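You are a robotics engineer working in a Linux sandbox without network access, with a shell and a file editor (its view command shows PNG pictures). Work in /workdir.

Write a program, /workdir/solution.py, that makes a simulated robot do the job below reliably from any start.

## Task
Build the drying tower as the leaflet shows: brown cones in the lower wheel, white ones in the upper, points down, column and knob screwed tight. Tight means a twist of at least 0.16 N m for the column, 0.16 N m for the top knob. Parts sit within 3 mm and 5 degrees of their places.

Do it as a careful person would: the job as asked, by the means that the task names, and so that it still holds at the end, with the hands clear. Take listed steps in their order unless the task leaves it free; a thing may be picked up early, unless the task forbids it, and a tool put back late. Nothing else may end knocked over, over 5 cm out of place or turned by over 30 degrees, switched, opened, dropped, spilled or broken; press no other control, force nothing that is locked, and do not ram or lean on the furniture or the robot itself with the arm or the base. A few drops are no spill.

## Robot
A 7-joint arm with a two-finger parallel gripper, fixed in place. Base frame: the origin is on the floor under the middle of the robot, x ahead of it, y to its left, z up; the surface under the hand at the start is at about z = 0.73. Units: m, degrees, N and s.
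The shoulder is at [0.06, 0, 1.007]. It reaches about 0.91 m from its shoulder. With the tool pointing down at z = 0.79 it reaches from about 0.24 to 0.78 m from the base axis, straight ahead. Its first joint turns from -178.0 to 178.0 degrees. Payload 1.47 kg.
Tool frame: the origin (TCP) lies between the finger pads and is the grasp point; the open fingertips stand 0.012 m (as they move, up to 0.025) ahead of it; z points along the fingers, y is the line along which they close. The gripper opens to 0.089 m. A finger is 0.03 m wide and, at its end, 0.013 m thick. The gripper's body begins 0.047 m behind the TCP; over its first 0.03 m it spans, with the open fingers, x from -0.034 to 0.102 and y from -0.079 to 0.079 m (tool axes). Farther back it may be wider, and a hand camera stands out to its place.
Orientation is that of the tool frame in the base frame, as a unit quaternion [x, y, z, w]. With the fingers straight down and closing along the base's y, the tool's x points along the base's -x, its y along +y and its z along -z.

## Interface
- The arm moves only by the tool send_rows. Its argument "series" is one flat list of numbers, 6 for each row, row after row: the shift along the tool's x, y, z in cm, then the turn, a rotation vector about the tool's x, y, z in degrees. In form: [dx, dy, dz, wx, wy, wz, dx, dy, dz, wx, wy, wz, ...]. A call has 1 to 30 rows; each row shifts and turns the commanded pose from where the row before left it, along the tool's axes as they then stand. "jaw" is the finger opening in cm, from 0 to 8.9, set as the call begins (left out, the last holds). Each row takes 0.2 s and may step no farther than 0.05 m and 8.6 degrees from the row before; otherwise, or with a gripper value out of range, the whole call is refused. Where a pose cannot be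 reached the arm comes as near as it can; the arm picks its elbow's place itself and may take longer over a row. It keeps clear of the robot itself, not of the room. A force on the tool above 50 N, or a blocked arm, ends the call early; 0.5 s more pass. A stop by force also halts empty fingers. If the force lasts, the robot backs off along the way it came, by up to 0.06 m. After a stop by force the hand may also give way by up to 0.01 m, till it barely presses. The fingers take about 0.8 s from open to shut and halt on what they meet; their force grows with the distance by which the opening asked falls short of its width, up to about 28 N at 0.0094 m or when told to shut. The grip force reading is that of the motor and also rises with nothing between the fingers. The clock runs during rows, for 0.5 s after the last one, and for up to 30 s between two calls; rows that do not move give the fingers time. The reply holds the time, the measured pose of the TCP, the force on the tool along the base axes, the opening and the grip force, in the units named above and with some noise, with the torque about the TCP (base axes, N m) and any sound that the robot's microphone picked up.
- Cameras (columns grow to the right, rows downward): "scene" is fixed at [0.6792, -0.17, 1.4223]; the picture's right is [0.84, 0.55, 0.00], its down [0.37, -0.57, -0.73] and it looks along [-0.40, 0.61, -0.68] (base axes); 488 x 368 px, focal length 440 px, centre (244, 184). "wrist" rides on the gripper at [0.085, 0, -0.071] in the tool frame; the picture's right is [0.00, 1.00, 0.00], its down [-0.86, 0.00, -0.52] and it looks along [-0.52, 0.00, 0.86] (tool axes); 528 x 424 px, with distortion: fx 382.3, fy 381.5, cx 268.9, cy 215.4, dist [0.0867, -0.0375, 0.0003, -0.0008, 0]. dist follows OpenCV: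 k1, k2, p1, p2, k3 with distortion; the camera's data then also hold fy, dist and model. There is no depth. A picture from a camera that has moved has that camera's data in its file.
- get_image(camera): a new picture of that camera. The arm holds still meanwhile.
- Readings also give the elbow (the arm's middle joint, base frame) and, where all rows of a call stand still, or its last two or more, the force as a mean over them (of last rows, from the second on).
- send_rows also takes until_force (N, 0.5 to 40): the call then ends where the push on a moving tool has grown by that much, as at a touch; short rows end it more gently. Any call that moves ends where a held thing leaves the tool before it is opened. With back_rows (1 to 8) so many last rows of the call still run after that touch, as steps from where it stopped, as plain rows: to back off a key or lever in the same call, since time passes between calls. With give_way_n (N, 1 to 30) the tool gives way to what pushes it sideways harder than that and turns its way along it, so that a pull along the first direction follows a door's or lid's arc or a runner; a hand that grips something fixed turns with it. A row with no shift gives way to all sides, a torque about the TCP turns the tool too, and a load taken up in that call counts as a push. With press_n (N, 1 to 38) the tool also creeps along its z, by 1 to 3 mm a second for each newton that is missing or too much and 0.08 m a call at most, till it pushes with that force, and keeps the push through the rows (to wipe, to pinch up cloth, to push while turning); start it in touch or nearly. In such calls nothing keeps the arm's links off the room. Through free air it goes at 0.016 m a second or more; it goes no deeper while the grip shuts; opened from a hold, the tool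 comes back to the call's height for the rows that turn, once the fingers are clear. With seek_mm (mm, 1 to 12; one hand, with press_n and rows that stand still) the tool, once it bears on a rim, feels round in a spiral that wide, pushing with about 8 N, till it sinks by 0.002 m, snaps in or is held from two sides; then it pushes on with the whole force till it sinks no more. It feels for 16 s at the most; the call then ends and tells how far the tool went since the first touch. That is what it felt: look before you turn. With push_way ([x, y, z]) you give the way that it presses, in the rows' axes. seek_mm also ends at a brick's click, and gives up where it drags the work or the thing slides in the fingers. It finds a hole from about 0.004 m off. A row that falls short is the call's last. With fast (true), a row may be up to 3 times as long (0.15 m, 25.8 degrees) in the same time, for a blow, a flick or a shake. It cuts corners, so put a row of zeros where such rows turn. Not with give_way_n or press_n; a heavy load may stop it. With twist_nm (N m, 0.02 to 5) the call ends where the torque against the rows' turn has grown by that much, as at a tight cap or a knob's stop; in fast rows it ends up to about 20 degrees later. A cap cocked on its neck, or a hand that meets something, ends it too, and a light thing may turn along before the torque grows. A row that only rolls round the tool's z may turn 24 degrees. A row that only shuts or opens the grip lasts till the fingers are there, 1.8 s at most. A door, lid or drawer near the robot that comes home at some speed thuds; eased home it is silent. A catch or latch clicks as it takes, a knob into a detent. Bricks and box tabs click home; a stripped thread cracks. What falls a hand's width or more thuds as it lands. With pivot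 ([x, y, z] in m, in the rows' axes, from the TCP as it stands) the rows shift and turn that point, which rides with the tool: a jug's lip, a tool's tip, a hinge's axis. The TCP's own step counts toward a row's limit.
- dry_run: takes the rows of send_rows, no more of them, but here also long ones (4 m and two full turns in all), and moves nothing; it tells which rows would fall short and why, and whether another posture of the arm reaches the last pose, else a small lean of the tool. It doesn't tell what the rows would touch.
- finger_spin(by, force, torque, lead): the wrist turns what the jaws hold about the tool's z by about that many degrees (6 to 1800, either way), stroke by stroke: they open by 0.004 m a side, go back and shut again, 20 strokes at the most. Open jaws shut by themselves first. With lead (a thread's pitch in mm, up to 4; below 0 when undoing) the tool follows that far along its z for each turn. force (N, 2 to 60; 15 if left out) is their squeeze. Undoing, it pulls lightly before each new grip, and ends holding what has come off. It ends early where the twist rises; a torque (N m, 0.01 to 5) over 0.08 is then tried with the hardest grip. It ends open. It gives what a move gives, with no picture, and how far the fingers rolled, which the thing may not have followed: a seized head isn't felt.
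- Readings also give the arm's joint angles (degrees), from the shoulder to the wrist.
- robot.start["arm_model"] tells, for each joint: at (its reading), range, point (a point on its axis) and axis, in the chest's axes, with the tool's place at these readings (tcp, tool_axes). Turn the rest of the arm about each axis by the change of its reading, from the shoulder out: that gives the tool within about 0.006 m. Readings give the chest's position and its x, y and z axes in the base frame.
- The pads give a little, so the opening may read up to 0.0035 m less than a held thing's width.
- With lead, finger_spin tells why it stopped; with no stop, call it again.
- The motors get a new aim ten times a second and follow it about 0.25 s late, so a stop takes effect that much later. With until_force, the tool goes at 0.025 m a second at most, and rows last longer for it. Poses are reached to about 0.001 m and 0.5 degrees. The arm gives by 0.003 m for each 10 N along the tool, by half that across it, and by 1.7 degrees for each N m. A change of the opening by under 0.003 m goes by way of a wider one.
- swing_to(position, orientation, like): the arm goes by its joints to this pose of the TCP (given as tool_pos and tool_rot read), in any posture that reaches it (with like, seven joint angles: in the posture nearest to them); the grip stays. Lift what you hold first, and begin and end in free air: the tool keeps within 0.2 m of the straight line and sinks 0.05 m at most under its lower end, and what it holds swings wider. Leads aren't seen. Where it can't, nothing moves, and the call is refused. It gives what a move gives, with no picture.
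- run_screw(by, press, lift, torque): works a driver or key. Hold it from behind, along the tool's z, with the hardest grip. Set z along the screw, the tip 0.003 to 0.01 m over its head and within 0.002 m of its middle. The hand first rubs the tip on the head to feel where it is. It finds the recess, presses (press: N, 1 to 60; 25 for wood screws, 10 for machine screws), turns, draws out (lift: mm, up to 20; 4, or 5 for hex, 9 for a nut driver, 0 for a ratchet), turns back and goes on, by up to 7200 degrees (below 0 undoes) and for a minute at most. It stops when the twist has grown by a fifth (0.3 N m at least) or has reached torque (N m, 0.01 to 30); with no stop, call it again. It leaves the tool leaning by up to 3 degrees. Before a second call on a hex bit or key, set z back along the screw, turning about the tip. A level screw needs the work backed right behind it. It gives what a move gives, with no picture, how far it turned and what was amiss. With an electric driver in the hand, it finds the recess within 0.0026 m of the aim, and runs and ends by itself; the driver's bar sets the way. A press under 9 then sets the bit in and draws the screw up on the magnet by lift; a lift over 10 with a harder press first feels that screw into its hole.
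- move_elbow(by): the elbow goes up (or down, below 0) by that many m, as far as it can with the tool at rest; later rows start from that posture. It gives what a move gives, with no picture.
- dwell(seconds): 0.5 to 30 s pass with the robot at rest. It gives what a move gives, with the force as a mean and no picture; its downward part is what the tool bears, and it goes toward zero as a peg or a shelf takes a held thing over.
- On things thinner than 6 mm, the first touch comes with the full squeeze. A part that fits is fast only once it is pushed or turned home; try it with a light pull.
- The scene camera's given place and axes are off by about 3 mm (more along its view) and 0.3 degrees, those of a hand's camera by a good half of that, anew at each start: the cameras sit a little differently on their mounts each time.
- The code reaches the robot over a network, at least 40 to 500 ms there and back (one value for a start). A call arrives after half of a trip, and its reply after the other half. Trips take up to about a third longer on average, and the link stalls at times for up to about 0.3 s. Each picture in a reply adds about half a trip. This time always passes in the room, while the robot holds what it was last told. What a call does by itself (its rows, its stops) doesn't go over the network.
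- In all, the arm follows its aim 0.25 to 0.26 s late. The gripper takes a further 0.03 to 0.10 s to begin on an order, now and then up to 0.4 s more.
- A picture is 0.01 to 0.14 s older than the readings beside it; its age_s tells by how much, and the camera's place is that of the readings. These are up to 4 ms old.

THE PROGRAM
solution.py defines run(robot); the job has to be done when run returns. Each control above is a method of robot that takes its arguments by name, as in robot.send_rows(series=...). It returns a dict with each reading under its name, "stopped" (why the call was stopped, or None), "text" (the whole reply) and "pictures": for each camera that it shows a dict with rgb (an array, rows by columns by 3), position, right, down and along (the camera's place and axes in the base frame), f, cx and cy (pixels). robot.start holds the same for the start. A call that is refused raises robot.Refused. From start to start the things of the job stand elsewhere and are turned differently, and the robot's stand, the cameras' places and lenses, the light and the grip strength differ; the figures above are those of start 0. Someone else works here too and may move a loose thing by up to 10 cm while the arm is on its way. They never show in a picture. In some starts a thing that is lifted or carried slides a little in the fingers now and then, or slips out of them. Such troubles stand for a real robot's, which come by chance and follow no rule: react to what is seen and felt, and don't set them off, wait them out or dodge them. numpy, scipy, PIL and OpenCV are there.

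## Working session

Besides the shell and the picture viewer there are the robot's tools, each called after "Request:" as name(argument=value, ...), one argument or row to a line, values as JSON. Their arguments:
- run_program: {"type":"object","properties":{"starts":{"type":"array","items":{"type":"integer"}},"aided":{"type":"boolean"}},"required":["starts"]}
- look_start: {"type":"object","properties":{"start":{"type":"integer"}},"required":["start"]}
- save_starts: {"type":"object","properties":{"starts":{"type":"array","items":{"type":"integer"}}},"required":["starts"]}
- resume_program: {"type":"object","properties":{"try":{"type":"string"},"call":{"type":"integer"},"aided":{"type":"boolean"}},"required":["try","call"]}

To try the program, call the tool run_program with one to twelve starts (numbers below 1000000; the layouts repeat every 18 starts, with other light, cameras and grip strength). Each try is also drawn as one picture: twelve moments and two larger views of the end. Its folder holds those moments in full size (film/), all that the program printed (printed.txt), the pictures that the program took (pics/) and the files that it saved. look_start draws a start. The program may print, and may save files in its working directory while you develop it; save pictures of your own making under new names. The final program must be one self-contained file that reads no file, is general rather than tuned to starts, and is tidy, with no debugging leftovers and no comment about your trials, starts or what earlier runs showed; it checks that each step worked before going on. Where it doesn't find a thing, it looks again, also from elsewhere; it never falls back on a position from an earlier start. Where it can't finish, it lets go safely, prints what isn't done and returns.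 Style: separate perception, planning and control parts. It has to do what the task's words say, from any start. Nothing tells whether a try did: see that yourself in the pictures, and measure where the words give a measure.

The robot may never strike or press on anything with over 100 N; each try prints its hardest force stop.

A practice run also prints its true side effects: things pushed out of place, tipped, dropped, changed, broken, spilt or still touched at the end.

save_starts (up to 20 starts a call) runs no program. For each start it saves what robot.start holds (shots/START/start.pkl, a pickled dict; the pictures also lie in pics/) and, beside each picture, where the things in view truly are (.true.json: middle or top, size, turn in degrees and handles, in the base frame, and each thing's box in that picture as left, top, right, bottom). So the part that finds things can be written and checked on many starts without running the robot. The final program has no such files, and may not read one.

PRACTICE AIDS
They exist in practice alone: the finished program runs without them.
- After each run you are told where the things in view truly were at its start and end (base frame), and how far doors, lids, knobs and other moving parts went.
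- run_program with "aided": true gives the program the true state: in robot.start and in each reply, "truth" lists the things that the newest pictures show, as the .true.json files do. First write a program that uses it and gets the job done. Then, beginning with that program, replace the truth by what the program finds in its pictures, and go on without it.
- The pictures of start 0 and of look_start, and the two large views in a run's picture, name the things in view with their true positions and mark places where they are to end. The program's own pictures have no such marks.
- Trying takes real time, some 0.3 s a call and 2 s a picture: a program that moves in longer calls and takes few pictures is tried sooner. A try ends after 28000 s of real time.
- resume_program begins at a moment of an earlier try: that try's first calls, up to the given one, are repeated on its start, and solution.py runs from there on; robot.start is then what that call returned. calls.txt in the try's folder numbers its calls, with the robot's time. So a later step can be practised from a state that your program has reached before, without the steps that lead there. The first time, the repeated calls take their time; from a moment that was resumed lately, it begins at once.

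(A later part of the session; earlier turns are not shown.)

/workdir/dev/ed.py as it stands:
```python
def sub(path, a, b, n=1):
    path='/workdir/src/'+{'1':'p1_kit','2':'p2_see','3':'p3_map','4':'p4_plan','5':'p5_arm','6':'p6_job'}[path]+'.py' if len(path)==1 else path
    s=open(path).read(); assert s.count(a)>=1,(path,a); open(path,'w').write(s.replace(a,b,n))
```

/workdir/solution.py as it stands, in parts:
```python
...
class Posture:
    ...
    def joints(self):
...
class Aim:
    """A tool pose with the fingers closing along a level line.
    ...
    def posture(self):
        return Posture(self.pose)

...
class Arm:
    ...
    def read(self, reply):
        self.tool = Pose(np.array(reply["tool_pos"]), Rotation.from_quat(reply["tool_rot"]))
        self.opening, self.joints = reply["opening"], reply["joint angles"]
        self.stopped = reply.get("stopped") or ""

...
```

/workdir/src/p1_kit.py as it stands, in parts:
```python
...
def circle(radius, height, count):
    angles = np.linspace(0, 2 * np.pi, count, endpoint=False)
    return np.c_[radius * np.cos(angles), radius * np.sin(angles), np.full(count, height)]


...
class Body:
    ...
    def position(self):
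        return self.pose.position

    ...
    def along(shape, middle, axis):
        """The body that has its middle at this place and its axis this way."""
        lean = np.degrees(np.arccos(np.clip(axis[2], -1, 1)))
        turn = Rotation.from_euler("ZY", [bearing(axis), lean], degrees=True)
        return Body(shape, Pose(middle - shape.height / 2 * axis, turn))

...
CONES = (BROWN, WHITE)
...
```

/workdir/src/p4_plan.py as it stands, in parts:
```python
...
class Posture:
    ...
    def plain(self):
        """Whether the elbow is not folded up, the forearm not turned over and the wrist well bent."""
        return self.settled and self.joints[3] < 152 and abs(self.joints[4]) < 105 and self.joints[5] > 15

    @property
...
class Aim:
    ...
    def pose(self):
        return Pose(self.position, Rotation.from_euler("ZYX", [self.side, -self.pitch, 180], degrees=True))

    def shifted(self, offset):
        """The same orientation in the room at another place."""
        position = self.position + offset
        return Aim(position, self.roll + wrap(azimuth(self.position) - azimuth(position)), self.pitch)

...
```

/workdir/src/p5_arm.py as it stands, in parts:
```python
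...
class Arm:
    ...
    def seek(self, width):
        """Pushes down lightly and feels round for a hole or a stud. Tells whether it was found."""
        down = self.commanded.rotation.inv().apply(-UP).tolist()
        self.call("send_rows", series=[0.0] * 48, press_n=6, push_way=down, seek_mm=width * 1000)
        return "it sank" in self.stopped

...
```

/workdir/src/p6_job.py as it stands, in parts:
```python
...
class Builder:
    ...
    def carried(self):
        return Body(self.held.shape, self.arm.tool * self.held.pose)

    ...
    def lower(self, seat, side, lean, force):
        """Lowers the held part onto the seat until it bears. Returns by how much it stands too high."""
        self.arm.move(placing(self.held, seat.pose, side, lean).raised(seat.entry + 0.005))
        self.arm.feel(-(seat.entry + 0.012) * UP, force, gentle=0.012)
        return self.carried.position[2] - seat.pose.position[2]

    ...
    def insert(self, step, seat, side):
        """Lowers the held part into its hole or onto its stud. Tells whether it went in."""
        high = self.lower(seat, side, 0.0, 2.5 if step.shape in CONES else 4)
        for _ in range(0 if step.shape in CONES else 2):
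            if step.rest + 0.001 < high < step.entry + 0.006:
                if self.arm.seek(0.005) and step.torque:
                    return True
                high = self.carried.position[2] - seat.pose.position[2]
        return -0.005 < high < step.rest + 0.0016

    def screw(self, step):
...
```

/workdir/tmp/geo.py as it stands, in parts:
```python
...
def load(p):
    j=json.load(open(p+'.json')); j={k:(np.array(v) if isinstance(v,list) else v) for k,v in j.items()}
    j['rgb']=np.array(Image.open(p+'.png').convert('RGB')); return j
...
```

View /workdir/runs/031_start52/film.png

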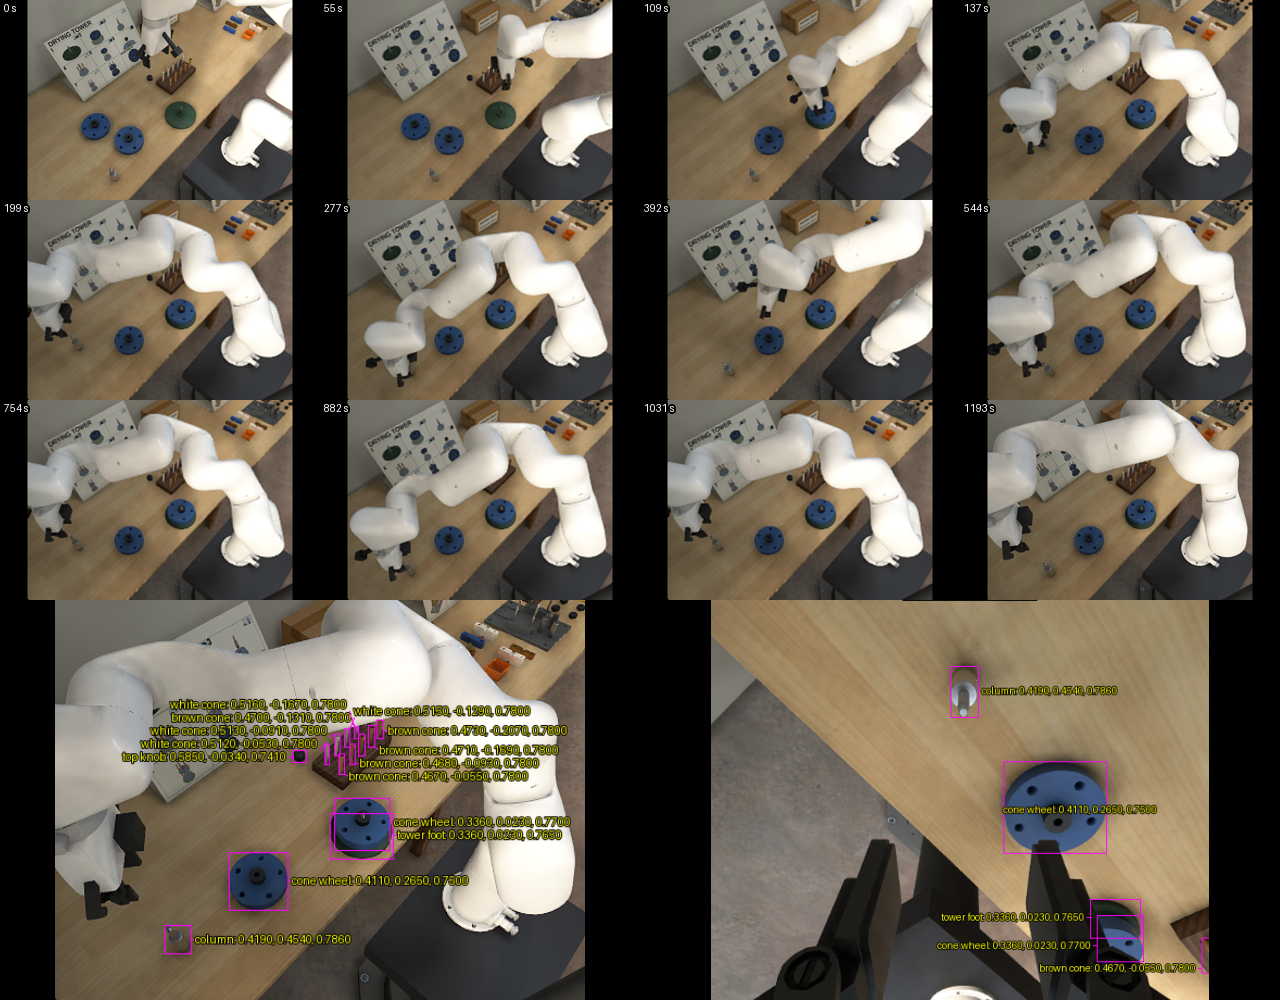

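```bash
cd /workdir && cat tmp/w1.py tmp/fake.py | head -80; python - <<'E'
import pickle,numpy as np
exec(open('solution.py').read().split('# ---- development')[0])
s=pickle.load(open('shots/0/start.pkl','rb'))
print([ (j['range']) for j in s['arm_model']['joints']] if 'joints' in s['arm_model'] else s['arm_model'])
for r in (0.24,0.26,0.277,0.30,0.33):
  for z in (0.80,0.86,0.91,0.96,1.0):
    print(r,z,[round(Aim(np.array([0.06+r,0,z]),roll,0).posture.joints[3]) for roll in (0,90,150)],end=' | ')
  print()
E
grep -n "J4\|166" runs/030_start43/dev.log | head -10 | cut -c1-260
```

```text
exec(open('/workdir/tmp/fake.py').read())
for i,(s,K) in enumerate(truths()):
    if i%2!=int(sys.argv[1]) or (len(sys.argv)>2 and i<int(sys.argv[2])): continue
    t0=time.time(); S=scene(K); aim=Aim(at_height(S.tower.position,1.0)); rep=[]; snaps={}
    while aim and S.tower.done<len(STEPS):
        snaps.setdefault(S.tower.done,((S.tower.holes,S.tower.yaws),[(b.shape.name,b.position,b.pose.rotation.as_quat()) for b in S.loose]))
        aim=one(S,aim,rep)
    pickle.dump(snaps,open(f'/workdir/tmp/snap{s}.pkl','wb'))
    print(s,f'{time.time()-t0:.0f}s',[m.name for m in S.missing],' '.join(rep),flush=True)
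import json,pickle,sys,time
for p in ('p1_kit','p2_see','p3_map','p4_plan'): exec(open(f'/workdir/src/{p}.py').read())
np.set_printoptions(precision=1,suppress=True,linewidth=200)
def truths():
    for s in [18,19,21,23,25,27,28,31,32,33,34,35]: yield s,json.load(open(f'/workdir/runs/013_start{s}/log.json'))['K']
    for s in (0,1,4,6,14,16):
        L=pickle.load(open(f'/workdir/runs/016_start{s}/looks.pkl','rb')); K={}
        for l in L[:4]:
            for t in l['truth']:
                T=K.setdefault(t['name'],[])
                if all(level_distance(t['centre'],x['centre'])>.015 for x in T): T.append(t)
        b=[x for x in L[8]['loose'] if x[0]=='carrying block'][0]
        K['carrying block']=[dict(centre=b[1][0],yaw=Pose(np.zeros(3),Rotation.from_quat(b[1][1])).yaw)]
        yield s,K
class FakeSur(Surroundings):
    def __init__(s,K,bodies):
        t=TableMap.__new__(TableMap); t.cells=np.stack(np.meshgrid(np.arange(-.6,1,.003),np.arange(-.7,.95,.003)),axis=-1); s.table=t
        if 'leaflet' in K: lf=K['leaflet'][0]
        else:
            m=np.mean([b.position for b in bodies],axis=0); a=azimuth(m)
            lf=dict(centre=at_height(SHOULDER,TABLE)+.85*heading(a),yaw=a-90)
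        c=np.array(lf['centre']); n=heading(lf['yaw']+90)
        if n@(c-[.06,0,0])<0: n=-n
        foot=np.array(K['tower foot'][0]['centre'])
        P=[at_height(c,TABLE)+u*np.cross(UP,n)+h*UP+(h-.13)*.35*n for u in np.arange(-.19,.19,.01) for h in np.arange(0,.27,.02)]
        s.tall=np.array(P); d=(t.cells-c[:2])@n[:2]
        front=min((b.position-c)@n-b.shape.radius for b in bodies)-.04
        s.room=np.clip(np.minimum(-d-.05,d-front),0,None).astype(np.float32)
def scene(K):
    S=Scene(); P=lambda t:Pose(at_height(t['centre'],TABLE),about_z(t['yaw']))
    S.tower=Tower(at_height(K['tower foot'][0]['centre'],TABLE))
    S.loose=[Body(BLOCK,P(K['carrying block'][0]))]
    for n,sh in (('cone wheel',WHEEL),('column',COLUMN),('top knob',KNOB)):
        for t in K[n]: S.loose.append(Body(sh,P(t)))
    for n,sh in (('brown cone',BROWN),('white cone',WHITE)):
        for t in K[n]: S.add(Body(sh,Pose(at_height(t['centre'],.738))))
    S.surroundings=FakeSur(K,S.bodies); return S
def audit(legs):
    A=[a for l in legs for a in l]; A=[b for a,c in zip(A,A[1:]) for b in a.line_to(c,.036,8)]
    J=np.array([a.posture.joints for a in A])
    return f'!J5 {np.abs(J[:,4]).max():.0f} J6 {J[:,5].min():.0f} J7 {np.abs(J[:,6]).max():.0f}!' if J[:,5].min()<10 or np.abs(J[:,4]).max()>115 or np.abs(J[:,6]).max()>170 else ''
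def one(S,aim,rep,routes=True):
    m=Strategy(S,aim.roll).next_move()
    if m is None: rep.append('NONE'); return None
    h=HANDLES[m.body.shape]; g=m.grasp.aim; w=''
    if routes: w=audit(Planner(S.bodies,S.surroundings).route(aim,g.backed(h.standoff).pulled_in(),h.wide)+[[g]])
    S.remove(m.body); held=Body(m.body.shape,g.pose.inverse()*m.body.pose); P=Planner(S.bodies,S.surroundings)
    if m.seats: c,a,seat=P.best_placing(held,m.seats,g.roll)
    else: seats=tower_seats(S.tower,S.loose); c,a,seat=P.best_placing(held,seats.values(),g.roll)
    if routes: w+=audit(P.route(g.shifted(m.grasp.way_out),a.raised(seat.entry+.015),m.grasp.width,held))
    f=lambda a:f'{a.roll:.0f}'+(f'p{a.pitch:.0f}' if abs(a.pitch)>1 else '')
    rep.append((('BED ' if seat.pose.lean>4 else 'ASIDE ')+m.body.shape.name[:3]+' ' if m.seats else '')+f(g)+'>'+f(a)+(f'c{c:.1f}' if c>3 else '')+w)
    if m.seats: S.add(Body(m.body.shape,seat.pose if seat.pose.lean<4 else seat.pose.shifted(-.0015*UP)))
    else:
        T=S.tower; hole=next(k for k in seats if seats[k] is seat)
        if m.body.shape is WHEEL: T=T.turned(T.done>0,(a.pose*held.pose).yaw)
        S.tower=replace(T,holes=(*T.holes,hole))
    return a.backed(.045).pulled_in()
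{'at': [69.81, -26.56, -0.85, 139.13, -0.41, 67.43, -110.81], 'range': [[-175.0, 175.0], [-116.0, 118.0], [-175.0, 175.0], [-3.0, 181.0], [-175.0, 175.0], [-95.0, 178.0], [-175.0, 175.0]], 'point': [[0.06, 0.0, 0.0], [0.06, 0.0, 0.0], [0.0148, -0.123, 0.2621], [0.0317, -0.0792, 0.2855], [0.1551, 0.2441, 0.2257], [0.1551, 0.2441, 0.2257], [0.1821, 0.3151, 0.1287]], 'axis': [[0.0, 0.0, 1.0], [-0.9385, 0.3452, 0.0], [-0.1544, -0.4197, 0.8944], [-0.9338, 0.3576, 0.0067], [0.3279, 0.8633, -0.3838], [-0.9349, 0.355, 0.0], [0.0, 0.0, -1.0]], 'slides': [False, False, False, False, False, False, False], 'tcp': [0.1821, 0.3151, -0.0211], 'tool_axes': [[-1.0, -0.0002, 0.0], [-0.0002, 1.0, 0.0], [0.0, 0.0, -1.0]]}
0.24 0.8 [174, 174, 174] | 0.24 0.86 [170, 170, 170] | 0.24 0.91 [164, 164, 164] | 0.24 0.96 [157, 157, 157] | 0.24 1.0 [150, 150, 150] | 
0.26 0.8 [170, 170, 170] | 0.26 0.86 [166, 166, 166] | 0.26 0.91 [161, 161, 161] | 0.26 0.96 [154, 154, 154] | 0.26 1.0 [148, 148, 148] | 
0.277 0.8 [167, 167, 167] | 0.277 0.86 [164, 164, 164] | 0.277 0.91 [158, 158, 158] | 0.277 0.96 [152, 152, 152] | 0.277 1.0 [146, 146, 146] | 
0.3 0.8 [163, 163, 163] | 0.3 0.86 [159, 159, 159] | 0.3 0.91 [155, 155, 155] | 0.3 0.96 [149, 149, 149] | 0.3 1.0 [143, 143, 143] | 
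0.33 0.8 [157, 157, 157] | 0.33 0.86 [154, 154, 154] | 0.33 0.91 [150, 150, 150] | 0.33 0.96 [144, 144, 144] | 0.33 1.0 [138, 138, 138] | 
158:#400 t=1166.1 cpu=250 take white cone(0.64@21 z5) lean 88 r=0.635 roll=-97 pitch=-10 J=[38, 35, -25, 84, 16, 64, 124]
162:    #411 send_rows p=[0.1753, 0.3214, 1.0052] F=[-1.0, 2.0, 0.3] o=0.0117 J=[81, -41, 25, 166, -72, 59, 123] []
163:    #412 send_rows p=[0.1751, 0.3218, 1.0045] F=[1.7, 0.3, -0.3] o=0.0117 J=[81, -41, 25, 166, -72, 59, 123] []
165:#412 t=1212.0 cpu=255 recover  J=[81, -41, 25, 166, -72, 59, 123]
166:#412 t=1212.0 cpu=255 set_down 7 seats lean 0 J=[81, -41, 25, 166, -72, 59, 123]
168:#414 t=1231.1 cpu=273 lay_down  J=[87, -39, 19, 166, -74, 63, 124]
169:    #415 send_rows p=[0.1748, 0.3215, 1.0078] F=[-0.2, 0.0, 0.2] o=0.0117 J=[87, -40, 19, 166, -74, 63, 124] []
171:#415 t=1234.0 cpu=275 recover  J=[87, -40, 19, 166, -74, 63, 124]
172:#415 t=1234.0 cpu=275 set_down 7 seats lean 0 J=[87, -40, 19, 166, -74, 63, 124]
174:#416 t=1234.0 cpu=290 lay_down  J=[87, -40, 19, 166, -74, 63, 124]
```

```bash
cd /workdir && grep -n -B8 -A3 "high=\(19\|20\)" runs/031_start48/dev.log | cut -c1-200 | head -70
```

```text
56-  tower share 0.74 moved [0. 0. 0.] [1.4 0. ] err [-1.2  0.2  0. ] lean 0.0/0 yaw 0.5
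57-  seated brown cone share 0.81 dz 2.8 lean 1.6 err [-1.8 -0.6  0. ] lean 0.0/0
58-#147 t=389.2 cpu=61 take brown cone(0.45@31 z50) lean 0 r=0.448 roll=0 pitch=0 J=[42, 26, 28, 98, -14, 59, 9]
59-  locate brown cone share 0.74 moved [-0.6 -0.1  0. ] 0.0 err [-2.1  0.1 -0. ] lean 0.0/0
60-  locate brown cone share 0.90 moved [0.1 0.1 0. ] 0.0 err [-2.   0.2 -0. ] lean 0.0/0
61-#157 t=411.3 cpu=63 mount brown cone J=[43, 5, -12, 131, 1, 45, -1]
62-  held brown cone at [ 0.4 -0.  90.2] same o=0.0109 err [ 1.3 -1.4  0.5] lean 0.2/0
63-  tower share 0.63 moved [0. 0. 0.] [-0.  0.] err [-1.2  0.2  0. ] lean 0.0/0 yaw 0.5
64:  lowered high=20.0 r=0.542 roll=60 pitch=-0 off [0.3 0.3 0. ]
65-  held brown cone at [ 0.4 -0.  90.2] same o=0.0109 err [ 0.7 -1.2  0.4] lean 0.2/0
66-  tower share 0.63 moved [0. 0. 0.] [0.3 0. ] err [-1.2  0.2  0. ] lean 0.0/0 yaw 0.9
67:  lowered high=19.5 r=0.542 roll=60 pitch=-0 off [0.2 0.5 0. ]
68-  held brown cone at [ 0.4 -0.  90.2] same o=0.0109 err [ 1.2 -1.3  0.4] lean 0.2/1
69-  tower share 0.65 moved [0. 0. 0.] [1.3 0. ] err [-1.2  0.2  0. ] lean 0.0/0 yaw 0.2
70-  lowered high=0.1 r=0.541 roll=60 pitch=-0 off [1.  0.1 0. ]
--
128-  tower share 0.72 moved [0. 0. 0.] [ 0.  -1.3] err [-1.2  0.2  0. ] lean 0.0/0 yaw -0.2
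129-  seated white cone share 0.82 dz -2.2 lean 1.8 err [-1.1  0.3  0. ] lean 0.0/0
130-#316 t=865.8 cpu=107 take white cone(0.50@34 z50) lean 0 r=0.502 roll=0 pitch=0 J=[38, 4, 32, 110, -2, 68, 21]
131-  locate white cone share 0.91 moved [-1.1  0.1  0. ] 0.0 err [-1.8  0.2 -0. ] lean 0.0/0
132-  locate white cone share 0.79 moved [-0.5 -0.2  0. ] 0.0 err [-2.3  0.  -0. ] lean 0.0/0
133-#326 t=886.4 cpu=109 mount white cone J=[19, 14, 15, 119, -5, 48, 3]
134-  held white cone at [ 0.2  0.  90.7] same o=0.0112 err [-0.6 -1.9 -0.4] lean 0.2/0
135-  tower share 0.62 moved [0. 0. 0.] [ 0. -0.] err [-1.2  0.2  0. ] lean 0.0/0 yaw -0.2
136:  lowered high=20.1 r=0.490 roll=20 pitch=-0 off [0.4 0.  0. ]
137-  held white cone at [ 0.2  0.  90.7] same o=0.0112 err [-0.6 -1.5 -0.2] lean 0.2/0
138-  tower share 0.62 moved [0. 0. 0.] [ 0.  -0.1] err [-1.2  0.2  0. ] lean 0.0/0 yaw -0.3
139:  lowered high=19.1 r=0.490 roll=20 pitch=-0 off [ 0.4 -0.1  0. ]
140-  held white cone at [ 0.2  0.  90.7] same o=0.0112 err [-0.5 -0.7 -0.5] lean 0.2/1
141-  tower share 0.62 moved [0. 0. 0.] [ 0.  -0.4] err [-1.2  0.2  0. ] lean 0.0/0 yaw -0.6
142:  lowered high=19.0 r=0.490 roll=20 pitch=-0 off [ 0.4 -0.1  0. ]
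143-#352 !!! SETBACK the white cone does not go into its place
144-#352 t=922.8 cpu=112 recover  J=[33, 4, 31, 110, -2, 66, -19]
145-#352 t=922.8 cpu=112 set_down 8 seats lean 0 J=[33, 4, 31, 110, -2, 66, -19]
```

```bash
cd /workdir && sed -n 155,166p runs/030_start43/dev.log | cut -c1-260; tail -12 runs/030_start43/calls.txt | cut -c1-250; sed -n 405,412p runs/030_start43/calls.txt | cut -c1-300; ls runs | grep -E "start(16|34)$"; for d in runs/*start16 runs/*start34; do echo $d; grep -ho "J=\[[^]]*\]" $d/dev.log 2>/dev/null | tr -d 'J=[] ' | awk -F, '$4>150' | sort -t, -k4 -n | tail -4; done
```

```text
  lowered high=-1.6 r=0.635 roll=83 pitch=2 off [ 0.4 -1.2  0. ]
#384 t=1141.1 cpu=230 look_for white cone(0.64@21 z7) lean 90 J=[27, 43, -13, 84, 13, 55, -91]
  fallen white cone(0.64@21 z5) lean 88 share 0.67 err [-0.8 -0.7  0.6] lean 88.1/88
#400 t=1166.1 cpu=250 take white cone(0.64@21 z5) lean 88 r=0.635 roll=-97 pitch=-10 J=[38, 35, -25, 84, 16, 64, 124]
  locate white cone share 0.90 moved [-0.   0.2  0. ] 0.0 err [-0.9 -0.5  0.6] lean 88.1/88
  locate white cone share 0.87 moved [0.4 0.7 0. ] 0.0 err [-0.5  0.1  0.6] lean 88.1/88
#410 t=1199.5 cpu=250 mount white cone J=[14, 43, 2, 85, 11, 51, 87]
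    #411 send_rows p=[0.1753, 0.3214, 1.0052] F=[-1.0, 2.0, 0.3] o=0.0117 J=[81, -41, 25, 166, -72, 59, 123] []
    #412 send_rows p=[0.1751, 0.3218, 1.0045] F=[1.7, 0.3, -0.3] o=0.0117 J=[81, -41, 25, 166, -72, 59, 123] []
#412 !!! SETBACK the arm fell short of its aim
#412 t=1212.0 cpu=255 recover  J=[81, -41, 25, 166, -72, 59, 123]
#412 t=1212.0 cpu=255 set_down 7 seats lean 0 J=[81, -41, 25, 166, -72, 59, 123]
412 1212.0 s send_rows
413 1231.1 s move_elbow
414 1234.0 s send_rows
415 1251.9 s send_rows
416 1264.7 s send_rows
417 1267.2 s send_rows
418 1278.0 s send_rows
419 1281.0 s send_rows
420 1286.2 s send_rows
421 1287.3 s send_rows
422 1288.1 s send_rows
423 1289.1 s send_rows
405 1190.0 s get_image
406 1191.6 s send_rows
407 1195.8 s send_rows
408 1196.0 s get_image
409 1197.7 s send_rows
410 1199.5 s send_rows
411 1211.2 s send_rows
412 1212.0 s send_rows
013_start34
016_start16
018_start16
runs/016_start16
44,-40,-41,162,-31,55,24
55,-43,-55,162,-42,56,65
55,-43,-55,162,-42,56,65
44,-40,-41,163,-32,54,24
runs/018_start16
runs/013_start34
```

```bash
cd /workdir && cat src/p2_see.py
```

```text
# ======================================================================================
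# Perception
# ======================================================================================

class View:
    """One picture with its camera. The mount is the camera's offset from its given pose."""

    def __init__(self, picture, mount=np.zeros(6), tool=None, opening=None):
        self.image = cv2.GaussianBlur(np.asarray(picture["rgb"], np.float32), (0, 0), 0.7)
        self.focal = np.array([picture["f"], picture.get("fy", picture["f"])])
        self.centre = np.array([picture["cx"], picture["cy"]])
        self.distortion = picture.get("dist", [0.0] * 5)
        axes = np.column_stack([picture["right"], picture["down"], picture["along"]])
        self.given = Pose(np.array(picture["position"], float), Rotation.from_matrix(axes))
        self.tool = tool
        self.remount(mount)
        self.clear = np.zeros(self.image.shape[:2], np.float32)
        self.clear[3:-3, 3:-3] = 1
        if tool is not None:
            for box in finger_boxes(opening):
                corners = self.project(tool.apply(list(itertools.product(*box))))
                hull = cv2.convexHull(np.round(corners).astype(np.int32))
                cv2.fillConvexPoly(self.clear, hull, 0)
                cv2.polylines(self.clear, [hull], True, 0, 7 if mount.any() else 25)

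    def remount(self, mount):
        pose = self.given * Pose(mount[:3], Rotation.from_rotvec(mount[3:]))
        self.eye, self.axes = pose.position, pose.rotation.as_matrix()

    def project(self, points):
        local = (points - self.eye) @ self.axes
        depth = np.maximum(local[..., 2], 1e-3)
        x, y = local[..., 0] / depth, local[..., 1] / depth
        k1, k2, p1, p2, k3 = self.distortion
        r2 = np.minimum(x * x + y * y, 1.5)
        gain = 1 + r2 * (k1 + r2 * (k2 + r2 * k3))
        bent = np.stack([x * gain + 2 * p1 * x * y + p2 * (r2 + 2 * x * x),
                         y * gain + 2 * p2 * x * y + p1 * (r2 + 2 * y * y)], axis=-1)
        return bent * self.focal + self.centre


def sample(image, pixels):
    """Values of an image at pixel positions (any shape, ending in 2); zero outside it."""
    pixels = np.clip(pixels, -1e4, 1e4).astype(np.float32)
    grid = pixels.reshape(len(pixels), -1, 2)
    return cv2.remap(image, grid, None, cv2.INTER_LINEAR).reshape(pixels.shape[:-1] + image.shape[2:])


def in_sight(view, points, bodies):
    """Which points neither the fingers nor any of the bodies hide."""
    free = sample(view.clear, view.project(points)) > 0.99
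    rays = unit(view.eye - points)
    along = points[:, None] + rays[:, None] * np.arange(0.002, 0.2, 0.003)[:, None]
    for body in bodies:
        middle = body.point(body.shape.height / 2) - points
        near = np.linalg.norm(np.cross(middle, rays), axis=1) < np.hypot(body.shape.radius, body.shape.height / 2)
        near &= free
        if near.any():
            free[near] = body.distance(along[near]).min(axis=1) > -0.0002
    return free


class Outline:
    """The visible edges of a body in one view, with the picture's contrast across each."""

    STEP = 0.5

    def __init__(self, view, body, others, reach):
        self.view = view
        local, tangents = body.shape.edges(body.pose.inverse().apply(view.eye))
        points = body.pose.apply(local)
        keep = in_sight(view, points, [body, *others])
        self.local, points = local[keep], points[keep]
        self.pixels = view.project(points)
        self.offsets = np.arange(-reach - 1, reach + 1.01, self.STEP)
        if not keep.any():
            self.normals, self.contrast = self.pixels, np.zeros((0, len(self.offsets)))
            return
        along = unit(view.project(points + 1e-4 * body.pose.rotation.apply(tangents[keep])) - self.pixels)
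        self.normals = along[:, ::-1] * [1, -1]
        line = self.pixels[:, None] + self.normals[:, None] * self.offsets[:, None]
        colours = sum(sample(view.image, line + k * along[:, None]) for k in (-1, 0, 1)) / 3
        if body.shape is BROWN and body.pose.lean > 20:
            # On the table a brown cone stands out less than its shadow, so only the hue counts.
            light = colours.mean(axis=2, keepdims=True)
            colours = 128 + 450 * (colours - light) / (light + 20)
        slope = np.linalg.norm(np.gradient(colours, self.STEP, axis=1), axis=2)
        self.contrast = slope / (colours.mean(axis=(1, 2))[:, None] + 30) * (sample(view.clear, line) > 0.99)

    def moved(self, pose):
        """How far each edge point moves across its edge, in pixels, if the body has this pose."""
        return ((self.view.project(pose.apply(self.local)) - self.pixels) * self.normals).sum(axis=1)

    def agreement(self, moves):
        """Summed contrast for each column of edge movements."""
        scaled = self.contrast / (self.contrast.max(axis=1, keepdims=True) + 0.04)
        index = np.round((moves - self.offsets[0]) / self.STEP).astype(int)
        return np.take_along_axis(scaled, np.clip(index, 0, len(self.offsets) - 1), axis=1).sum(axis=0)

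    def peaks(self):
        """Offset of the likeliest edge from each point, and how much that edge counts."""
        left, middle, right = self.contrast[:, :-2], self.contrast[:, 1:-1], self.contrast[:, 2:]
        nearness = np.exp(-(self.offsets[1:-1] / self.offsets[-1]) ** 2)
        merit = middle * nearness * (middle > left) * (middle >= right) * (left > 0) * (right > 0)
        rows, best = np.arange(len(merit)), merit.argmax(axis=1)
        a, b, c = left[rows, best], middle[rows, best], right[rows, best]
        offset = self.offsets[1:-1][best] + self.STEP * np.clip((c - a) / (4 * b - 2 * a - 2 * c + 1e-9), -1, 1)
        return offset, (merit[rows, best] > 0) * b ** 2 / (b ** 2 + 0.04 ** 2)


def nudged(pose, change, pivot):
    """The pose shifted by change[:3] and turned by the rotation vector change[3:] about the pivot."""
    turn = Rotation.from_rotvec(change[3:])
    return Pose(pivot + turn.apply(pose.position - pivot) + change[:3], turn * pose.rotation)


SLIDE = np.diag([0.01, 0.01, 0, 0, 0, 0])[:2]
SLIDE_AND_SPIN = np.diag([0.01, 0.01, 0, 0, 0, 0.3])[[0, 1, 5]]
ANY_WAY = np.diag([0.01, 0.01, 0.01, 0.2, 0.2, 0.2])


def search(views, body, ways, extent, others=(), pivot=None, reach=24):
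    """The best match of the body's edges on a grid of changes: each way, times -extent to extent."""
    pivot = body.position if pivot is None else pivot
    grid = np.array(list(itertools.product(np.linspace(-extent, extent, 41), repeat=len(ways))))
    total = np.zeros(len(grid))
    for view in views:
        outline = Outline(view, body, others, reach)
        if len(outline.local):
            rates = np.column_stack([outline.moved(nudged(body.pose, 0.01 * way, pivot)) / 0.01 for way in ways])
            total += outline.agreement(rates @ grid.T)
    best = grid[np.argmax(total - 1e-3 * np.abs(grid).sum(axis=1))]
    return replace(body, pose=nudged(body.pose, best @ ways, pivot))


def fit(views, body, ways, others=(), pivot=None, reaches=(4, 3, 2, 2)):
    """Fits the body to the edges near its outline. Each way is a change of pose of likely size.

    Returns the fitted body and the share of its visible edges that the pictures confirm.
    """
    pivot = body.position if pivot is None else pivot
    start, amounts, share = body.pose, np.zeros(len(ways)), 0.0
    for reach in reaches:
        outlines = [o for o in (Outline(v, body, others, reach) for v in views) if len(o.local)]
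        if sum(len(o.local) for o in outlines) < 12:
            return body, 0.0
        offsets, weights = map(np.concatenate, zip(*(o.peaks() for o in outlines)))
        trials = [nudged(start, (amounts + 0.01 * e) @ ways, pivot) for e in np.eye(len(ways))]
        rates = np.column_stack([np.concatenate([o.moved(p) for o in outlines]) / 0.01 for p in trials])
        step = np.zeros(len(ways))
        for _ in range(6):
            trust = weights / (1 + ((rates @ step - offsets) / (0.35 * reach)) ** 2) ** 2
            step = np.linalg.solve(rates.T @ (trust[:, None] * rates) + np.eye(len(ways)),
                                   rates.T @ (trust * offsets) - amounts)
        amounts += step
        body = replace(body, pose=nudged(start, amounts @ ways, pivot))
        share = float(np.mean(weights * (np.abs(rates @ step - offsets) < 1.0)))
    return body, share


def calibrate(sightings):
    """The hand camera's offset from its given pose, from views of upright bodies on the table.

    Each sighting is a body and the views that show it. The offset is zero if too few edges were found.
    """
    marks = []
    for number, (body, views) in enumerate(sightings):
        for view in views:
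            single = search([view], body, SLIDE, 1.2, reach=32)
            single, share = fit([view], single, ANY_WAY[[0, 1, 2, 5]])
            outline = Outline(view, single, (), 2)
            if share > 0.35 and len(outline.local) > 60:
                offsets, weights = outline.peaks()
                marks.append((number, view, single.pose.rotation.apply(outline.local), outline.normals,
                              outline.pixels + outline.normals * offsets[:, None], np.sqrt(weights)))
    if len(marks) < 4:
        return np.zeros(6)
    scale = np.array([0.003] * 3 + [0.004] * 3)

    def misfit(values):
        errors = [values[:6]]
        for number, view, points, normals, pixels, weights in marks:
            view.remount(values[:6] * scale)
            place = sightings[number][0].position + 0.003 * np.append(values[6 + 2 * number:][:2], 0)
            errors.append(((view.project(points + place) - pixels) * normals).sum(axis=1) * weights)
        return np.concatenate(errors)

    return least_squares(misfit, np.zeros(6 + 2 * len(sightings)), loss="soft_l1", f_scale=0.5).x[:6] * scale
```

```bash
cd /workdir && python - <<'E'
exec(open('/workdir/dev/ed.py').read())
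sub('4','''        return self.settled and self.joints[3] < 152 and abs(self.joints[4]) < 105 and self.joints[5] > 15
''','''        fold = 165 if self.along[2] < -0.99 else 152     # with a leaning tool the true fold is less certain
        return self.settled and self.joints[3] < fold and abs(self.joints[4]) < 105 and self.joints[5] > 15
''')
sub('6','''        high = self.lower(seat, side, 0.0, 2.5 if step.shape in CONES else 4)
        for _ in range(0 if step.shape in CONES else 2):
            if step.rest + 0.001 < high < step.entry + 0.006:
                if self.arm.seek(0.005) and step.torque:
                    return True
                high = self.carried.position[2] - seat.pose.position[2]
        return -0.005 < high < step.rest + 0.0016
''','''        if step.shape in CONES:
            for offset in [np.zeros(3), *circle(0.0022, 0.0, 3)]:
                high = self.lower(replace(seat, pose=seat.pose.shifted(offset)), side, 0.0, 2.5)
                if abs(high - step.entry) > 0.004:
                    break
        else:
            high = self.lower(seat, side, 0.0, 4)
            for _ in range(2):
                if step.rest + 0.001 < high < step.entry + 0.006:
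                    if self.arm.seek(0.005) and step.torque:
                        return True
                    high = self.carried.position[2] - seat.pose.position[2]
        return -0.005 < high < step.rest + 0.0016
''')
sub('6','''        """Lowers the held part into its hole or onto its stud. Tells whether it went in."""
''','''        """Lowers the held part into its hole or onto its stud. Tells whether it went in.

        A cone is held too lightly for the robot's own search, so it taps round for its hole.
        """
''')
E
(python tmp/w1.py 0 > tmp/w1_0.txt 2>&1 &) ; python tmp/w1.py 1 > tmp/w1_1.txt 2>&1; sleep 20; cat tmp/w1_0.txt tmp/w1_1.txt
```

```text
18 42s [] 0>-26 -15>0 0>0 0>-40 0>30 0>60 -15>-60 -15>2 0>0 0>0 0>20 0>-20 0>20 -15>-20
21 48s [] 0p20>67p20 0>0 0>0 0>-40 0>30 15>60 30>-60 0>-25 15>0 0>0 0>-20 0>20 15>20 30>-20
25 43s [] 0>-4 0>0 -60>0 0>40 0>-30 0>-60 -15>50 15>13 15>0 0>0 0>20 0>-20 0>20 -15>-20
28 63s [] 0>-21 0>0 0>0 0>-40 -75>-60 -75>30 30>60 15>29 45>0 0>0 0>-20 0>20 30>20 30>-20
32 54s [] 0p10>28p10 ASIDE col 0p20>0p20 15>0 0>0 15>40 -15>-30 15>60 30>-60 0>-1 ASIDE kno 135p-10>0p-10 0>0 0>0 15>20 -15>-20 15>20 30>-10
34 39s [] 0p-20>-32p-20 -15>0 -60>0 0>60 0>-60 -15p-40>-59p-40 0p-40>59p-40 0>15 0>0 0>0 0>-20 0>20 0>20 -15>-20
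0 42s [] 0>-26 -15>0 0>0 0>-40 0>30 0>60 -15>-60 -15>2 0>0 0>0 0>20 0>-20 0>20 -15>-20
4 47s [] 0p10>2p10 ASIDE col 0p10>0p10 0>0 -45>0 -45>-40 -45>30 15>60 0>-60 0>-4 15>0 -45>0 -45>-30 -45>-20 15>20 0>0
14 51s [] 0p10>28p10 ASIDE col 0p20>0p20 15>0 0>0 15>40 15>-30 -15>-60 -30>60 15>14 ASIDE kno 135p-10>0p-10 0>0 0>0 15>20 15>20 -15>-20 -30>-20
19 40s [] 0p10>-14p10 0>0 -45>0 -45>-40 -45>-60 -45>30 15>60 0>-17 -15>0 -45>0 -45>-20 -45>-20 15>20 -60>-50
23 48s [] 0>-16 15>0 0>0 15>-40 -60>-60 -60>30 0>60 0>-20 ASIDE kno 0p10>0p10 0>0 15>0 15>20 15>20 0>-20 0>-10
27 46s [] 0>10 0>0 0>0 0>40 -15>-30 15>60 30>-60 -15>-38 -30>0 0>0 15>20 -15>-20 15>20 30>0
31 49s [] 0>-27 -30>0 -45>0 -45>-40 -45>-60 -45>30 0>60 0>26 0>0 -45>0 -45>-30 -45>-20 15>20 -60>-50
33 51s [] 0p10>-15p10 ASIDE col 0p10>0p10 15>0 0>0 15>40 -15>-40 15>60 30>-60 0>19 0>0 0>0 15>20 -15>-20 15>20 30>0
35 49s [] 0p20>-22p20 0>0 -60>0 0>40 0>-30 0>-60 -15>60 0>29 15>0 -60>0 0>-20 0>20 0>-20 -15>10
1 41s [] 0p10>-14p10 0>0 -45>0 -45>-40 -45>-60 -45>30 0>60 0>-17 -15>0 -45>0 -45>-20 -45>-20 15>20 -60>-50
6 46s [] 0p30>-98p30 -30>0 0>0 0>-40 -30>30 15>60 30>-60 0>14 0>0 0>0 0>-20 -30>-20 15>20 30>20
16 41s [] 0p-20>-32p-20 -15>0 -60>0 0>60 0>-60 -15p-40>-59p-40 0p-40>59p-40 0>15 0>0 0>0 0>-20 0>20 0>20 -15>-20
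```

```bash
cd /workdir && sed -n 1,330p src/p3_map.py
```

```text
def tints(view):
    """Redness, blueness and lightness of each pixel, as logarithms."""
    red, green, blue = np.moveaxis(np.log(view.image + 4), 2, 0)
    return red - green, blue - green, (red + green + blue) / 3


def table_tint(views):
    """Redness and blueness of the bare table: the commonest warm tint in the pictures."""
    red, blue, light = np.concatenate([np.reshape(tints(v), (3, -1))[:, ::7] for v in views], axis=1)
    warm = (red - blue > 0.15) & (light > np.median(light) - 0.2)
    tint = np.median(red[warm]), np.median(blue[warm])
    for _ in range(3):
        near = warm & (np.hypot(red - tint[0], blue - tint[1]) < 0.1)
        tint = np.median(red[near]), np.median(blue[near])
    return tint


def above(value, limit, softness):
    return np.clip(0.5 + (value - limit) / (2 * softness), 0, 1)


def disc_kernel(radius):
    return cv2.getStructuringElement(cv2.MORPH_ELLIPSE, (2 * int(np.clip(radius, 1, 80)) + 1,) * 2)


def broad(mask, radius, rim):
    """The parts of a mask that can hold a disc of this radius, with a rim around them; in pixels."""
    core = cv2.distanceTransform(mask.astype(np.uint8), cv2.DIST_L2, 5) > radius
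    return cv2.distanceTransform((~core).astype(np.uint8), cv2.DIST_L2, 5) < radius + rim


def local_mean(value, weight, default, size=91):
    """The weighted mean around each pixel; it tends to the default where there is little weight."""
    return (cv2.blur(value * weight, (size, size)) + 0.05 * default) / (cv2.blur(weight, (size, size)) + 0.05)


@functools.lru_cache(maxsize=20)
def materials(view, tint):
    """How much each pixel looks like each material, judged against the table around it."""
    red, blue, light = tints(view)
    glare = (view.image[..., 0] > 248) & (blue < tint[1] + 0.14)
    yellowness = (tint[1] - blue) * glare
    glare &= broad(glare, 7, 10)
    red, blue = (red - tint[0]) * ~glare, (blue - tint[1]) * ~glare
    wooden = above(-np.hypot(red / 0.08, blue / 0.1), -1.2, 0.3) * view.clear
    light = light - np.average(light, weights=wooden + 1e-3)
    for size in (301, 151, 91):
        light = light - local_mean(light, wooden, 0.0, size)
        wooden *= above(light, -0.25, 0.1)
    wooden *= ~glare
    red, blue = (value - np.clip(local_mean(value, wooden, 0.0), -0.05, 0.05) * ~glare for value in (red, blue))
    wooden = above(-np.hypot(red / 0.08, blue / 0.1), -1, 0.3)
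    colourless = above(red, -0.27, 0.04) * above(-blue, -0.48, 0.05)
    neutral = above(blue - red, 0.17, 0.07) * colourless
    found = {
        "table": wooden * above(light, -0.75, 0.15),
        "blue": above(blue, 0.5, 0.06),
        "green": above(-red, 0.25, 0.04) * above(-blue, -0.3, 0.06),
        "black": neutral * above(-light, 0.62, 0.15),
        "pale": neutral * above(light, -0.62, 0.15),
        "white": above(blue - red, 0.1, 0.06) * colourless,
        "dark wood": above(red, 0.02, 0.03) * above(-light, 0.4, 0.1),
        "brown": above(np.maximum(red - blue + 0.25 * np.clip(light, -0.8, 0), 2.8 * yellowness), 0.19, 0.05),
    }
    return {name: (value * view.clear).astype(np.float32) for name, value in found.items()}


def table_reaches(views, angle):
    """Whether the views show bare table in this direction from the robot."""
    points = at_height(SHOULDER, TABLE) + np.outer(np.arange(0.4, 0.9, 0.01), heading(angle))
    tint = table_tint(views)
    return np.max([sample(materials(view, tint)["table"], view.project(points)) for view in views], axis=0).sum() > 5


class TableMap:
    """Several views of the table, merged on a level grid around the robot."""

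    CELL, SPAN, VIEW_SPAN = 0.003, 0.95, 0.45

    def __init__(self, views, tint):
        self.views = views
        self.materials = [materials(view, tint) for view in views]
        eyes = np.array([view.eye[:2] for view in views])
        low = np.maximum(eyes.min(axis=0) - self.VIEW_SPAN, SHOULDER - self.SPAN)
        high = np.minimum(eyes.max(axis=0) + self.VIEW_SPAN, SHOULDER + self.SPAN)
        self.cells = np.stack(np.meshgrid(*(np.arange(a, b, self.CELL) for a, b in zip(low, high))), axis=-1)
        self.pixels = {}

    def index(self, points):
        """Row and column of the cells under these points."""
        cell = np.round((points[..., :2] - self.cells[0, 0]) / self.CELL).astype(int)
        cell = np.clip(cell, 0, np.array(self.cells.shape[1::-1]) - 1)
        return cell[..., 1], cell[..., 0]

    def layers(self, material, height):
        """For each view: the material and the visibility on a plane this high over the table."""
        if height not in self.pixels:
            plane = np.dstack([self.cells, np.full(self.cells.shape[:2], TABLE + height)])
            self.pixels[height] = [view.project(plane).astype(np.float32) for view in self.views]
        return [(sample(found[material], pixels), sample(view.clear, pixels))
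                for view, found, pixels in zip(self.views, self.materials, self.pixels[height])]

    def share(self, material, height, kernel):
        """The material's share under the kernel at each cell; it fades where little was seen."""
        amount, seen = np.sum(self.layers(material, height), axis=0)
        kernel = kernel.astype(np.float32) / kernel.sum()
        return cv2.filter2D(amount, -1, kernel) / np.maximum(cv2.filter2D(seen, -1, kernel), 0.7)

    def stencil(self, radius):
        ticks = np.arange(-int(radius / self.CELL), int(radius / self.CELL) + 1) * self.CELL
        return np.meshgrid(ticks, ticks)

    def ring(self, material, height, inner, outer):
        distance = np.hypot(*self.stencil(outer))
        return self.share(material, height, (distance >= inner) & (distance <= outer))

    def peaks(self, score, least, apart):
        """Places on the table where the score peaks, the best first."""
        score, places = score.copy(), []
        while score.max() > least and len(places) < 8:
            row, column = np.unravel_index(score.argmax(), score.shape)
            places.append((at_height(self.cells[row, column], TABLE), float(score.max())))
            cv2.circle(score, (int(column), int(row)), int(apart / self.CELL), 0, -1)
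        return places

    def candidates(self, shape, lift=0.0):
        """Places where the colours suggest that this part stands upright, this high over the table."""
        if shape is FOOT:
            score = self.ring("green", 0.01, 0.025, 0.07) - self.ring("green", 0.01, 0.073, 0.085)
        elif shape is WHEEL:
            score = self.ring("blue", lift + DISC, 0.022, 0.06) - self.ring("blue", lift + DISC, 0.066, 0.075)
        elif shape is KNOB:
            score = self.ring("black", 0.015, 0, 0.015) * self.ring("table", 0.0, 0.027, 0.04) ** 2
        else:
            metal = self.ring("pale", lift + 0.062, 0, 0.012) + self.ring("pale", lift + 0.107, 0, 0.005)
            around = sum(self.ring(material, lift + 0.062, 0.022, 0.04) for material in ("table", "blue", "green"))
            score = metal / 2 * np.minimum(around, 1) ** 2
        return self.peaks(score, 0.2, max(shape.radius, 0.02))

    def block(self):
        """The pose in which the carrying block best covers the dark wood, and how well."""
        wood, seen = np.sum(self.layers("dark wood", BLOCK.height), axis=0)
        rough = self.ring("dark wood", BLOCK.height, 0, 0.07) * self.ring("table", 0.0, 0.11, 0.14)
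        best = (None, 0.0)
        x, y = self.stencil(BLOCK.radius + 0.02)
        for place, _ in self.peaks(rough, 0.1, 0.12):
            row, column = self.index(place)
            size = len(x) // 2 + 25
            window = np.s_[max(row - size, 0):row + size, max(column - size, 0):column + size]
            for yaw in range(0, 180, 3):
                along, across = (np.abs(x * h[0] + y * h[1]) for h in (heading(yaw), heading(yaw + 90)))
                beyond = np.maximum(along - BLOCK.half[0], across - BLOCK.half[1])
                kernel = (beyond < 0) * 1.0 - ((beyond > 0.003) & (beyond < 0.02))
                score = cv2.filter2D((wood / np.maximum(seen, 1))[window], -1, kernel / (beyond < 0).sum())
                if score.max() > best[1]:
                    cell = self.cells[window][np.unravel_index(score.argmax(), score.shape)]
                    best = (Pose(at_height(cell, TABLE), about_z(yaw)), float(score.max()))
        return best

    def bare(self):
        """The cells where some view shows the table, and the cells that any view shows."""
        table, seen = np.max(self.layers("table", 0.0), axis=0)
        return cv2.medianBlur((table > 0.5).astype(np.uint8), 5) > 0, seen > 0.5


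def colour_share(views, tint, cone, others):
    """How much of the cone's visible flank has its colour."""
    values = []
    for view in views:
        points = cone.pose.apply(np.outer(np.linspace(0.1, 0.85, 16) * cone.shape.height, UP))
        points = points[in_sight(view, points, others)]
        if len(points):
            values += list(sample(materials(view, tint)["brown" if cone.shape is BROWN else "white"], view.project(points)))
    return float(np.mean(values)) if len(values) >= 4 else 0.0


def spin_to_holes(views, wheel, others=()):
    """The wheel turned so that its holes, open or filled, match the spots of other colour in the pictures."""
    trials = [wheel.spun(angle) for angle in range(0, int(HOLE_STEP), 3)]
    middles = np.array([trial.pose.apply(WHEEL_HOLES) for trial in trials]).reshape(-1, 3)
    oddness, count = np.zeros(len(trials)), np.zeros(len(trials))
    for view in views:
        seen = in_sight(view, middles, others).reshape(len(trials), -1)
        colours = np.log(sample(view.image, view.project(middles)) + 4).reshape(*seen.shape, 3)
        if seen.any():
            change = colours - np.median(colours[seen], axis=0)
            oddness += (np.minimum(np.maximum(-change.mean(axis=-1), change[..., 0] - change[..., 2]), 0.6) * seen).sum(axis=1)
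            count += seen.sum(axis=1)
    return trials[int(np.argmax(oddness / (count + 1)))]


def ends_swapped(views, knob, others):
    """Whether the knob's bore, a dark spot amid one end, shows where this pose has its top."""
    darkness = []
    for height in (-0.0005, KNOB.height + 0.0005):
        points = knob.pose.apply(np.vstack([circle(0.0015, height, 6), circle(0.007, height, 6)]))
        lights = [np.log(sample(view.image, view.project(points)).sum(axis=1) + 12) for view in views
                  if in_sight(view, points, [knob, *others]).all()]
        darkness.append(np.mean([np.median(light[6:]) - light[:6].mean() for light in lights] or [0.2]))
    return darkness[1] > darkness[0]


def slide_along(views, body, others):
    """The body moved along its axis to where the views confirm most of its edges."""
    trials = [Body(body.shape, body.pose.shifted(body.pose.axis * body.shape.height * share))
              for share in np.linspace(-0.4, 0.4, 23)]
    return max(trials, key=lambda trial: fit(views, trial, SLIDE * 0.05, others, reaches=(2,))[1])


def locate(views, body, others=(), extent=0.8):
    """Finds a body near its pose. Returns it and the share of its edges that were confirmed."""
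    body = search(views, body, SLIDE, extent, others)
    if body.shape is WHEEL:
        body = spin_to_holes(views, fit(views, body, SLIDE, others)[0], others)
    body, share = fit(views, body, SLIDE_AND_SPIN if body.shape in (WHEEL, BLOCK) else SLIDE, others)
    upside_down = body.shape is KNOB and body.pose.lean < 4 and ends_swapped(views, body, others)
    return body, 0.0 if upside_down else share


def besides(bodies, body):
    return [other for other in bodies if other is not body]


def follow_tower(views, tower, others, extent=0.4):
    """The tower as the views show it near its last place, and the share of its top's edges confirmed."""
    others = [*others, *(body for body in tower.bodies if body not in tower.top)]
    top = Body(Group(tower.top), tower.disc.pose)
    trials = [search(views, top, ways, size, others) for ways, size in ((SLIDE_AND_SPIN[2:], 0.6), (SLIDE, extent))]
    top, share = max((fit(views, trial, SLIDE_AND_SPIN, others) for trial in trials), key=lambda result: result[1])
    if tower.disc.shape is WHEEL:
        spun = spin_to_holes(views, top, others)
        if abs(wrap(spun.pose.yaw - top.pose.yaw, HOLE_STEP)) > 3:
            rival = max((fit(views, spun.spun(k * HOLE_STEP), SLIDE_AND_SPIN, others)
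                         for k in range(5 if tower.cones else 1)), key=lambda result: result[1])
            top, share = rival if rival[1] > share + 0.02 else (top, share)
        tower = tower.turned(tower.level, top.pose.yaw)
    if level_distance(top.position, tower.position) > 0.0015:
        tower = replace(tower, position=at_height(top.position, TABLE))
    return tower, share


def held_pose(view, held, others):
    """The held body in the tool frame: as it was, unless the picture clearly shows it elsewhere.

    It may have slid up or down, or swung about the pads if it is held aslant.
    A slide shows too little on a cone, and on the knob unless it is a long one.
    """
    body, pad = Body(held.shape, view.tool * held.pose), view.tool.apply(0.017 * UP)
    if held.shape is WHEEL:
        seen, _ = fit([view], body, SLIDE_AND_SPIN * [[0.1], [0.1], [1.0]], others, reaches=(9, 6, 4, 2))
        turn = seen.pose.yaw - body.pose.yaw
        held, body = held.spun(turn), body.spun(turn)
    slide, swing = np.append(UP, np.zeros(3)), np.append(np.zeros(3), view.tool.rotation.apply([0.0, 1.0, 0.0]))
    _, before = fit([view], body, np.array([0.0002 * slide]), others, pad, (2,))
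    if held.shape not in CONES:
        body = search([view], body, np.array([0.01 * slide]), 1.0, others)
    ways = [slide * (0.0002 if held.shape in CONES else 0.003), swing * (0.002 if held.pose.lean > 165 else 0.03)]
    body, share = fit([view], body, np.array(ways), others, pad)
    seen = Body(held.shape, view.tool.inverse() * body.pose)
    telling = held.shape is not KNOB or np.linalg.norm(seen.position - held.position) > 0.0035
    return seen if telling and share > max(before + 0.06, 0.3) else held


def seated_pose(views, body, others):
    """A mounted body as the views show it: it may ride high or lean. A cone's height shows too little to search for."""
    if body.shape not in CONES:
        body = search(views, body, ANY_WAY[[2]], 1.2, others)
    return fit(views, body, ANY_WAY[2:5] * 0.3, others)


def in_place(views, body, bodies):
    """Whether the views show a mounted body upright and all the way down."""
    seen, share = seated_pose(views, body, besides(bodies, body))
    return share > 0.35 and abs(seen.position[2] - body.position[2]) < 0.0035 and seen.pose.lean < 5


def find_upright(table, shape, count, others):
    """Up to so many parts of this shape that stand on the table clear of the others, surest first."""
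    found = []
    for place, colour in table.candidates(shape) if count else []:
        if all(other.distance(place + 0.002 * UP) > shape.radius - 0.008 for other in others):
            body, edges = locate(table.views, Body(shape, Pose(place)), others)
            if colour * edges > 0.2:
                found.append((colour * edges, body))
    best = []
    for _, body in sorted(found, key=lambda item: -item[0]):
        if all(level_distance(body.position, other.position) > 1.5 * shape.radius for other in best):
            best.append(body)
    return best[:count]


def find_cones(views, tint, poses, others):
    """The cones that stand in any of these poses, the surest first."""
    found = []
    for pose in poses:
        around = [*others, *(Body(WHITE, other) for other in poses if other is not pose)]
        share, shape = max(((colour_share(views, tint, Body(shape, pose), around), shape) for shape in CONES),
                           key=lambda option: option[0])
        found.append((share, Body(shape, pose)))
    return [cone for share, cone in sorted(found, key=lambda option: -option[0]) if share > 0.45]


def find_tower(table, tower):
    """The tower, at its last place or elsewhere on the table; None if it is not found."""
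    lift = tower.disc.position[2] - TABLE if tower else 0.0
    trials = [replace(tower, position=place) if tower else Tower(place)
              for place, _ in table.candidates(tower.disc.shape if tower else FOOT, lift)[:3]]
    best = (0.3, None)
    for trial in [tower] * bool(tower) + trials:
        trial, share = follow_tower(table.views, trial, [], 0.8)
        if share > best[0] + 0.1:
            best = (share, trial)
    return best[1]


MATERIALS = {WHEEL: "blue", COLUMN: "pale", KNOB: "black", BROWN: "brown", WHITE: "pale"}


def depth_map(view, bodies):
    """For each pixel, the distance to the nearest of the bodies; far where there is none."""
    depth = np.full(view.clear.shape, 9.0, np.float32)
    for body in bodies:
        points = body.pose.apply(body.shape.skin)
        points = points[sample(np.ones_like(depth), view.project(points)) > 0.99]
        if len(points):
            distances, own = np.linalg.norm(points - view.eye, axis=1), np.full_like(depth, 9.0)
            np.minimum.at(own, tuple(view.project(points).astype(int).T[::-1]), distances)
            depth = np.minimum(depth, cv2.erode(own, disc_kernel(0.005 * view.focal[0] / np.median(distances))))
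```

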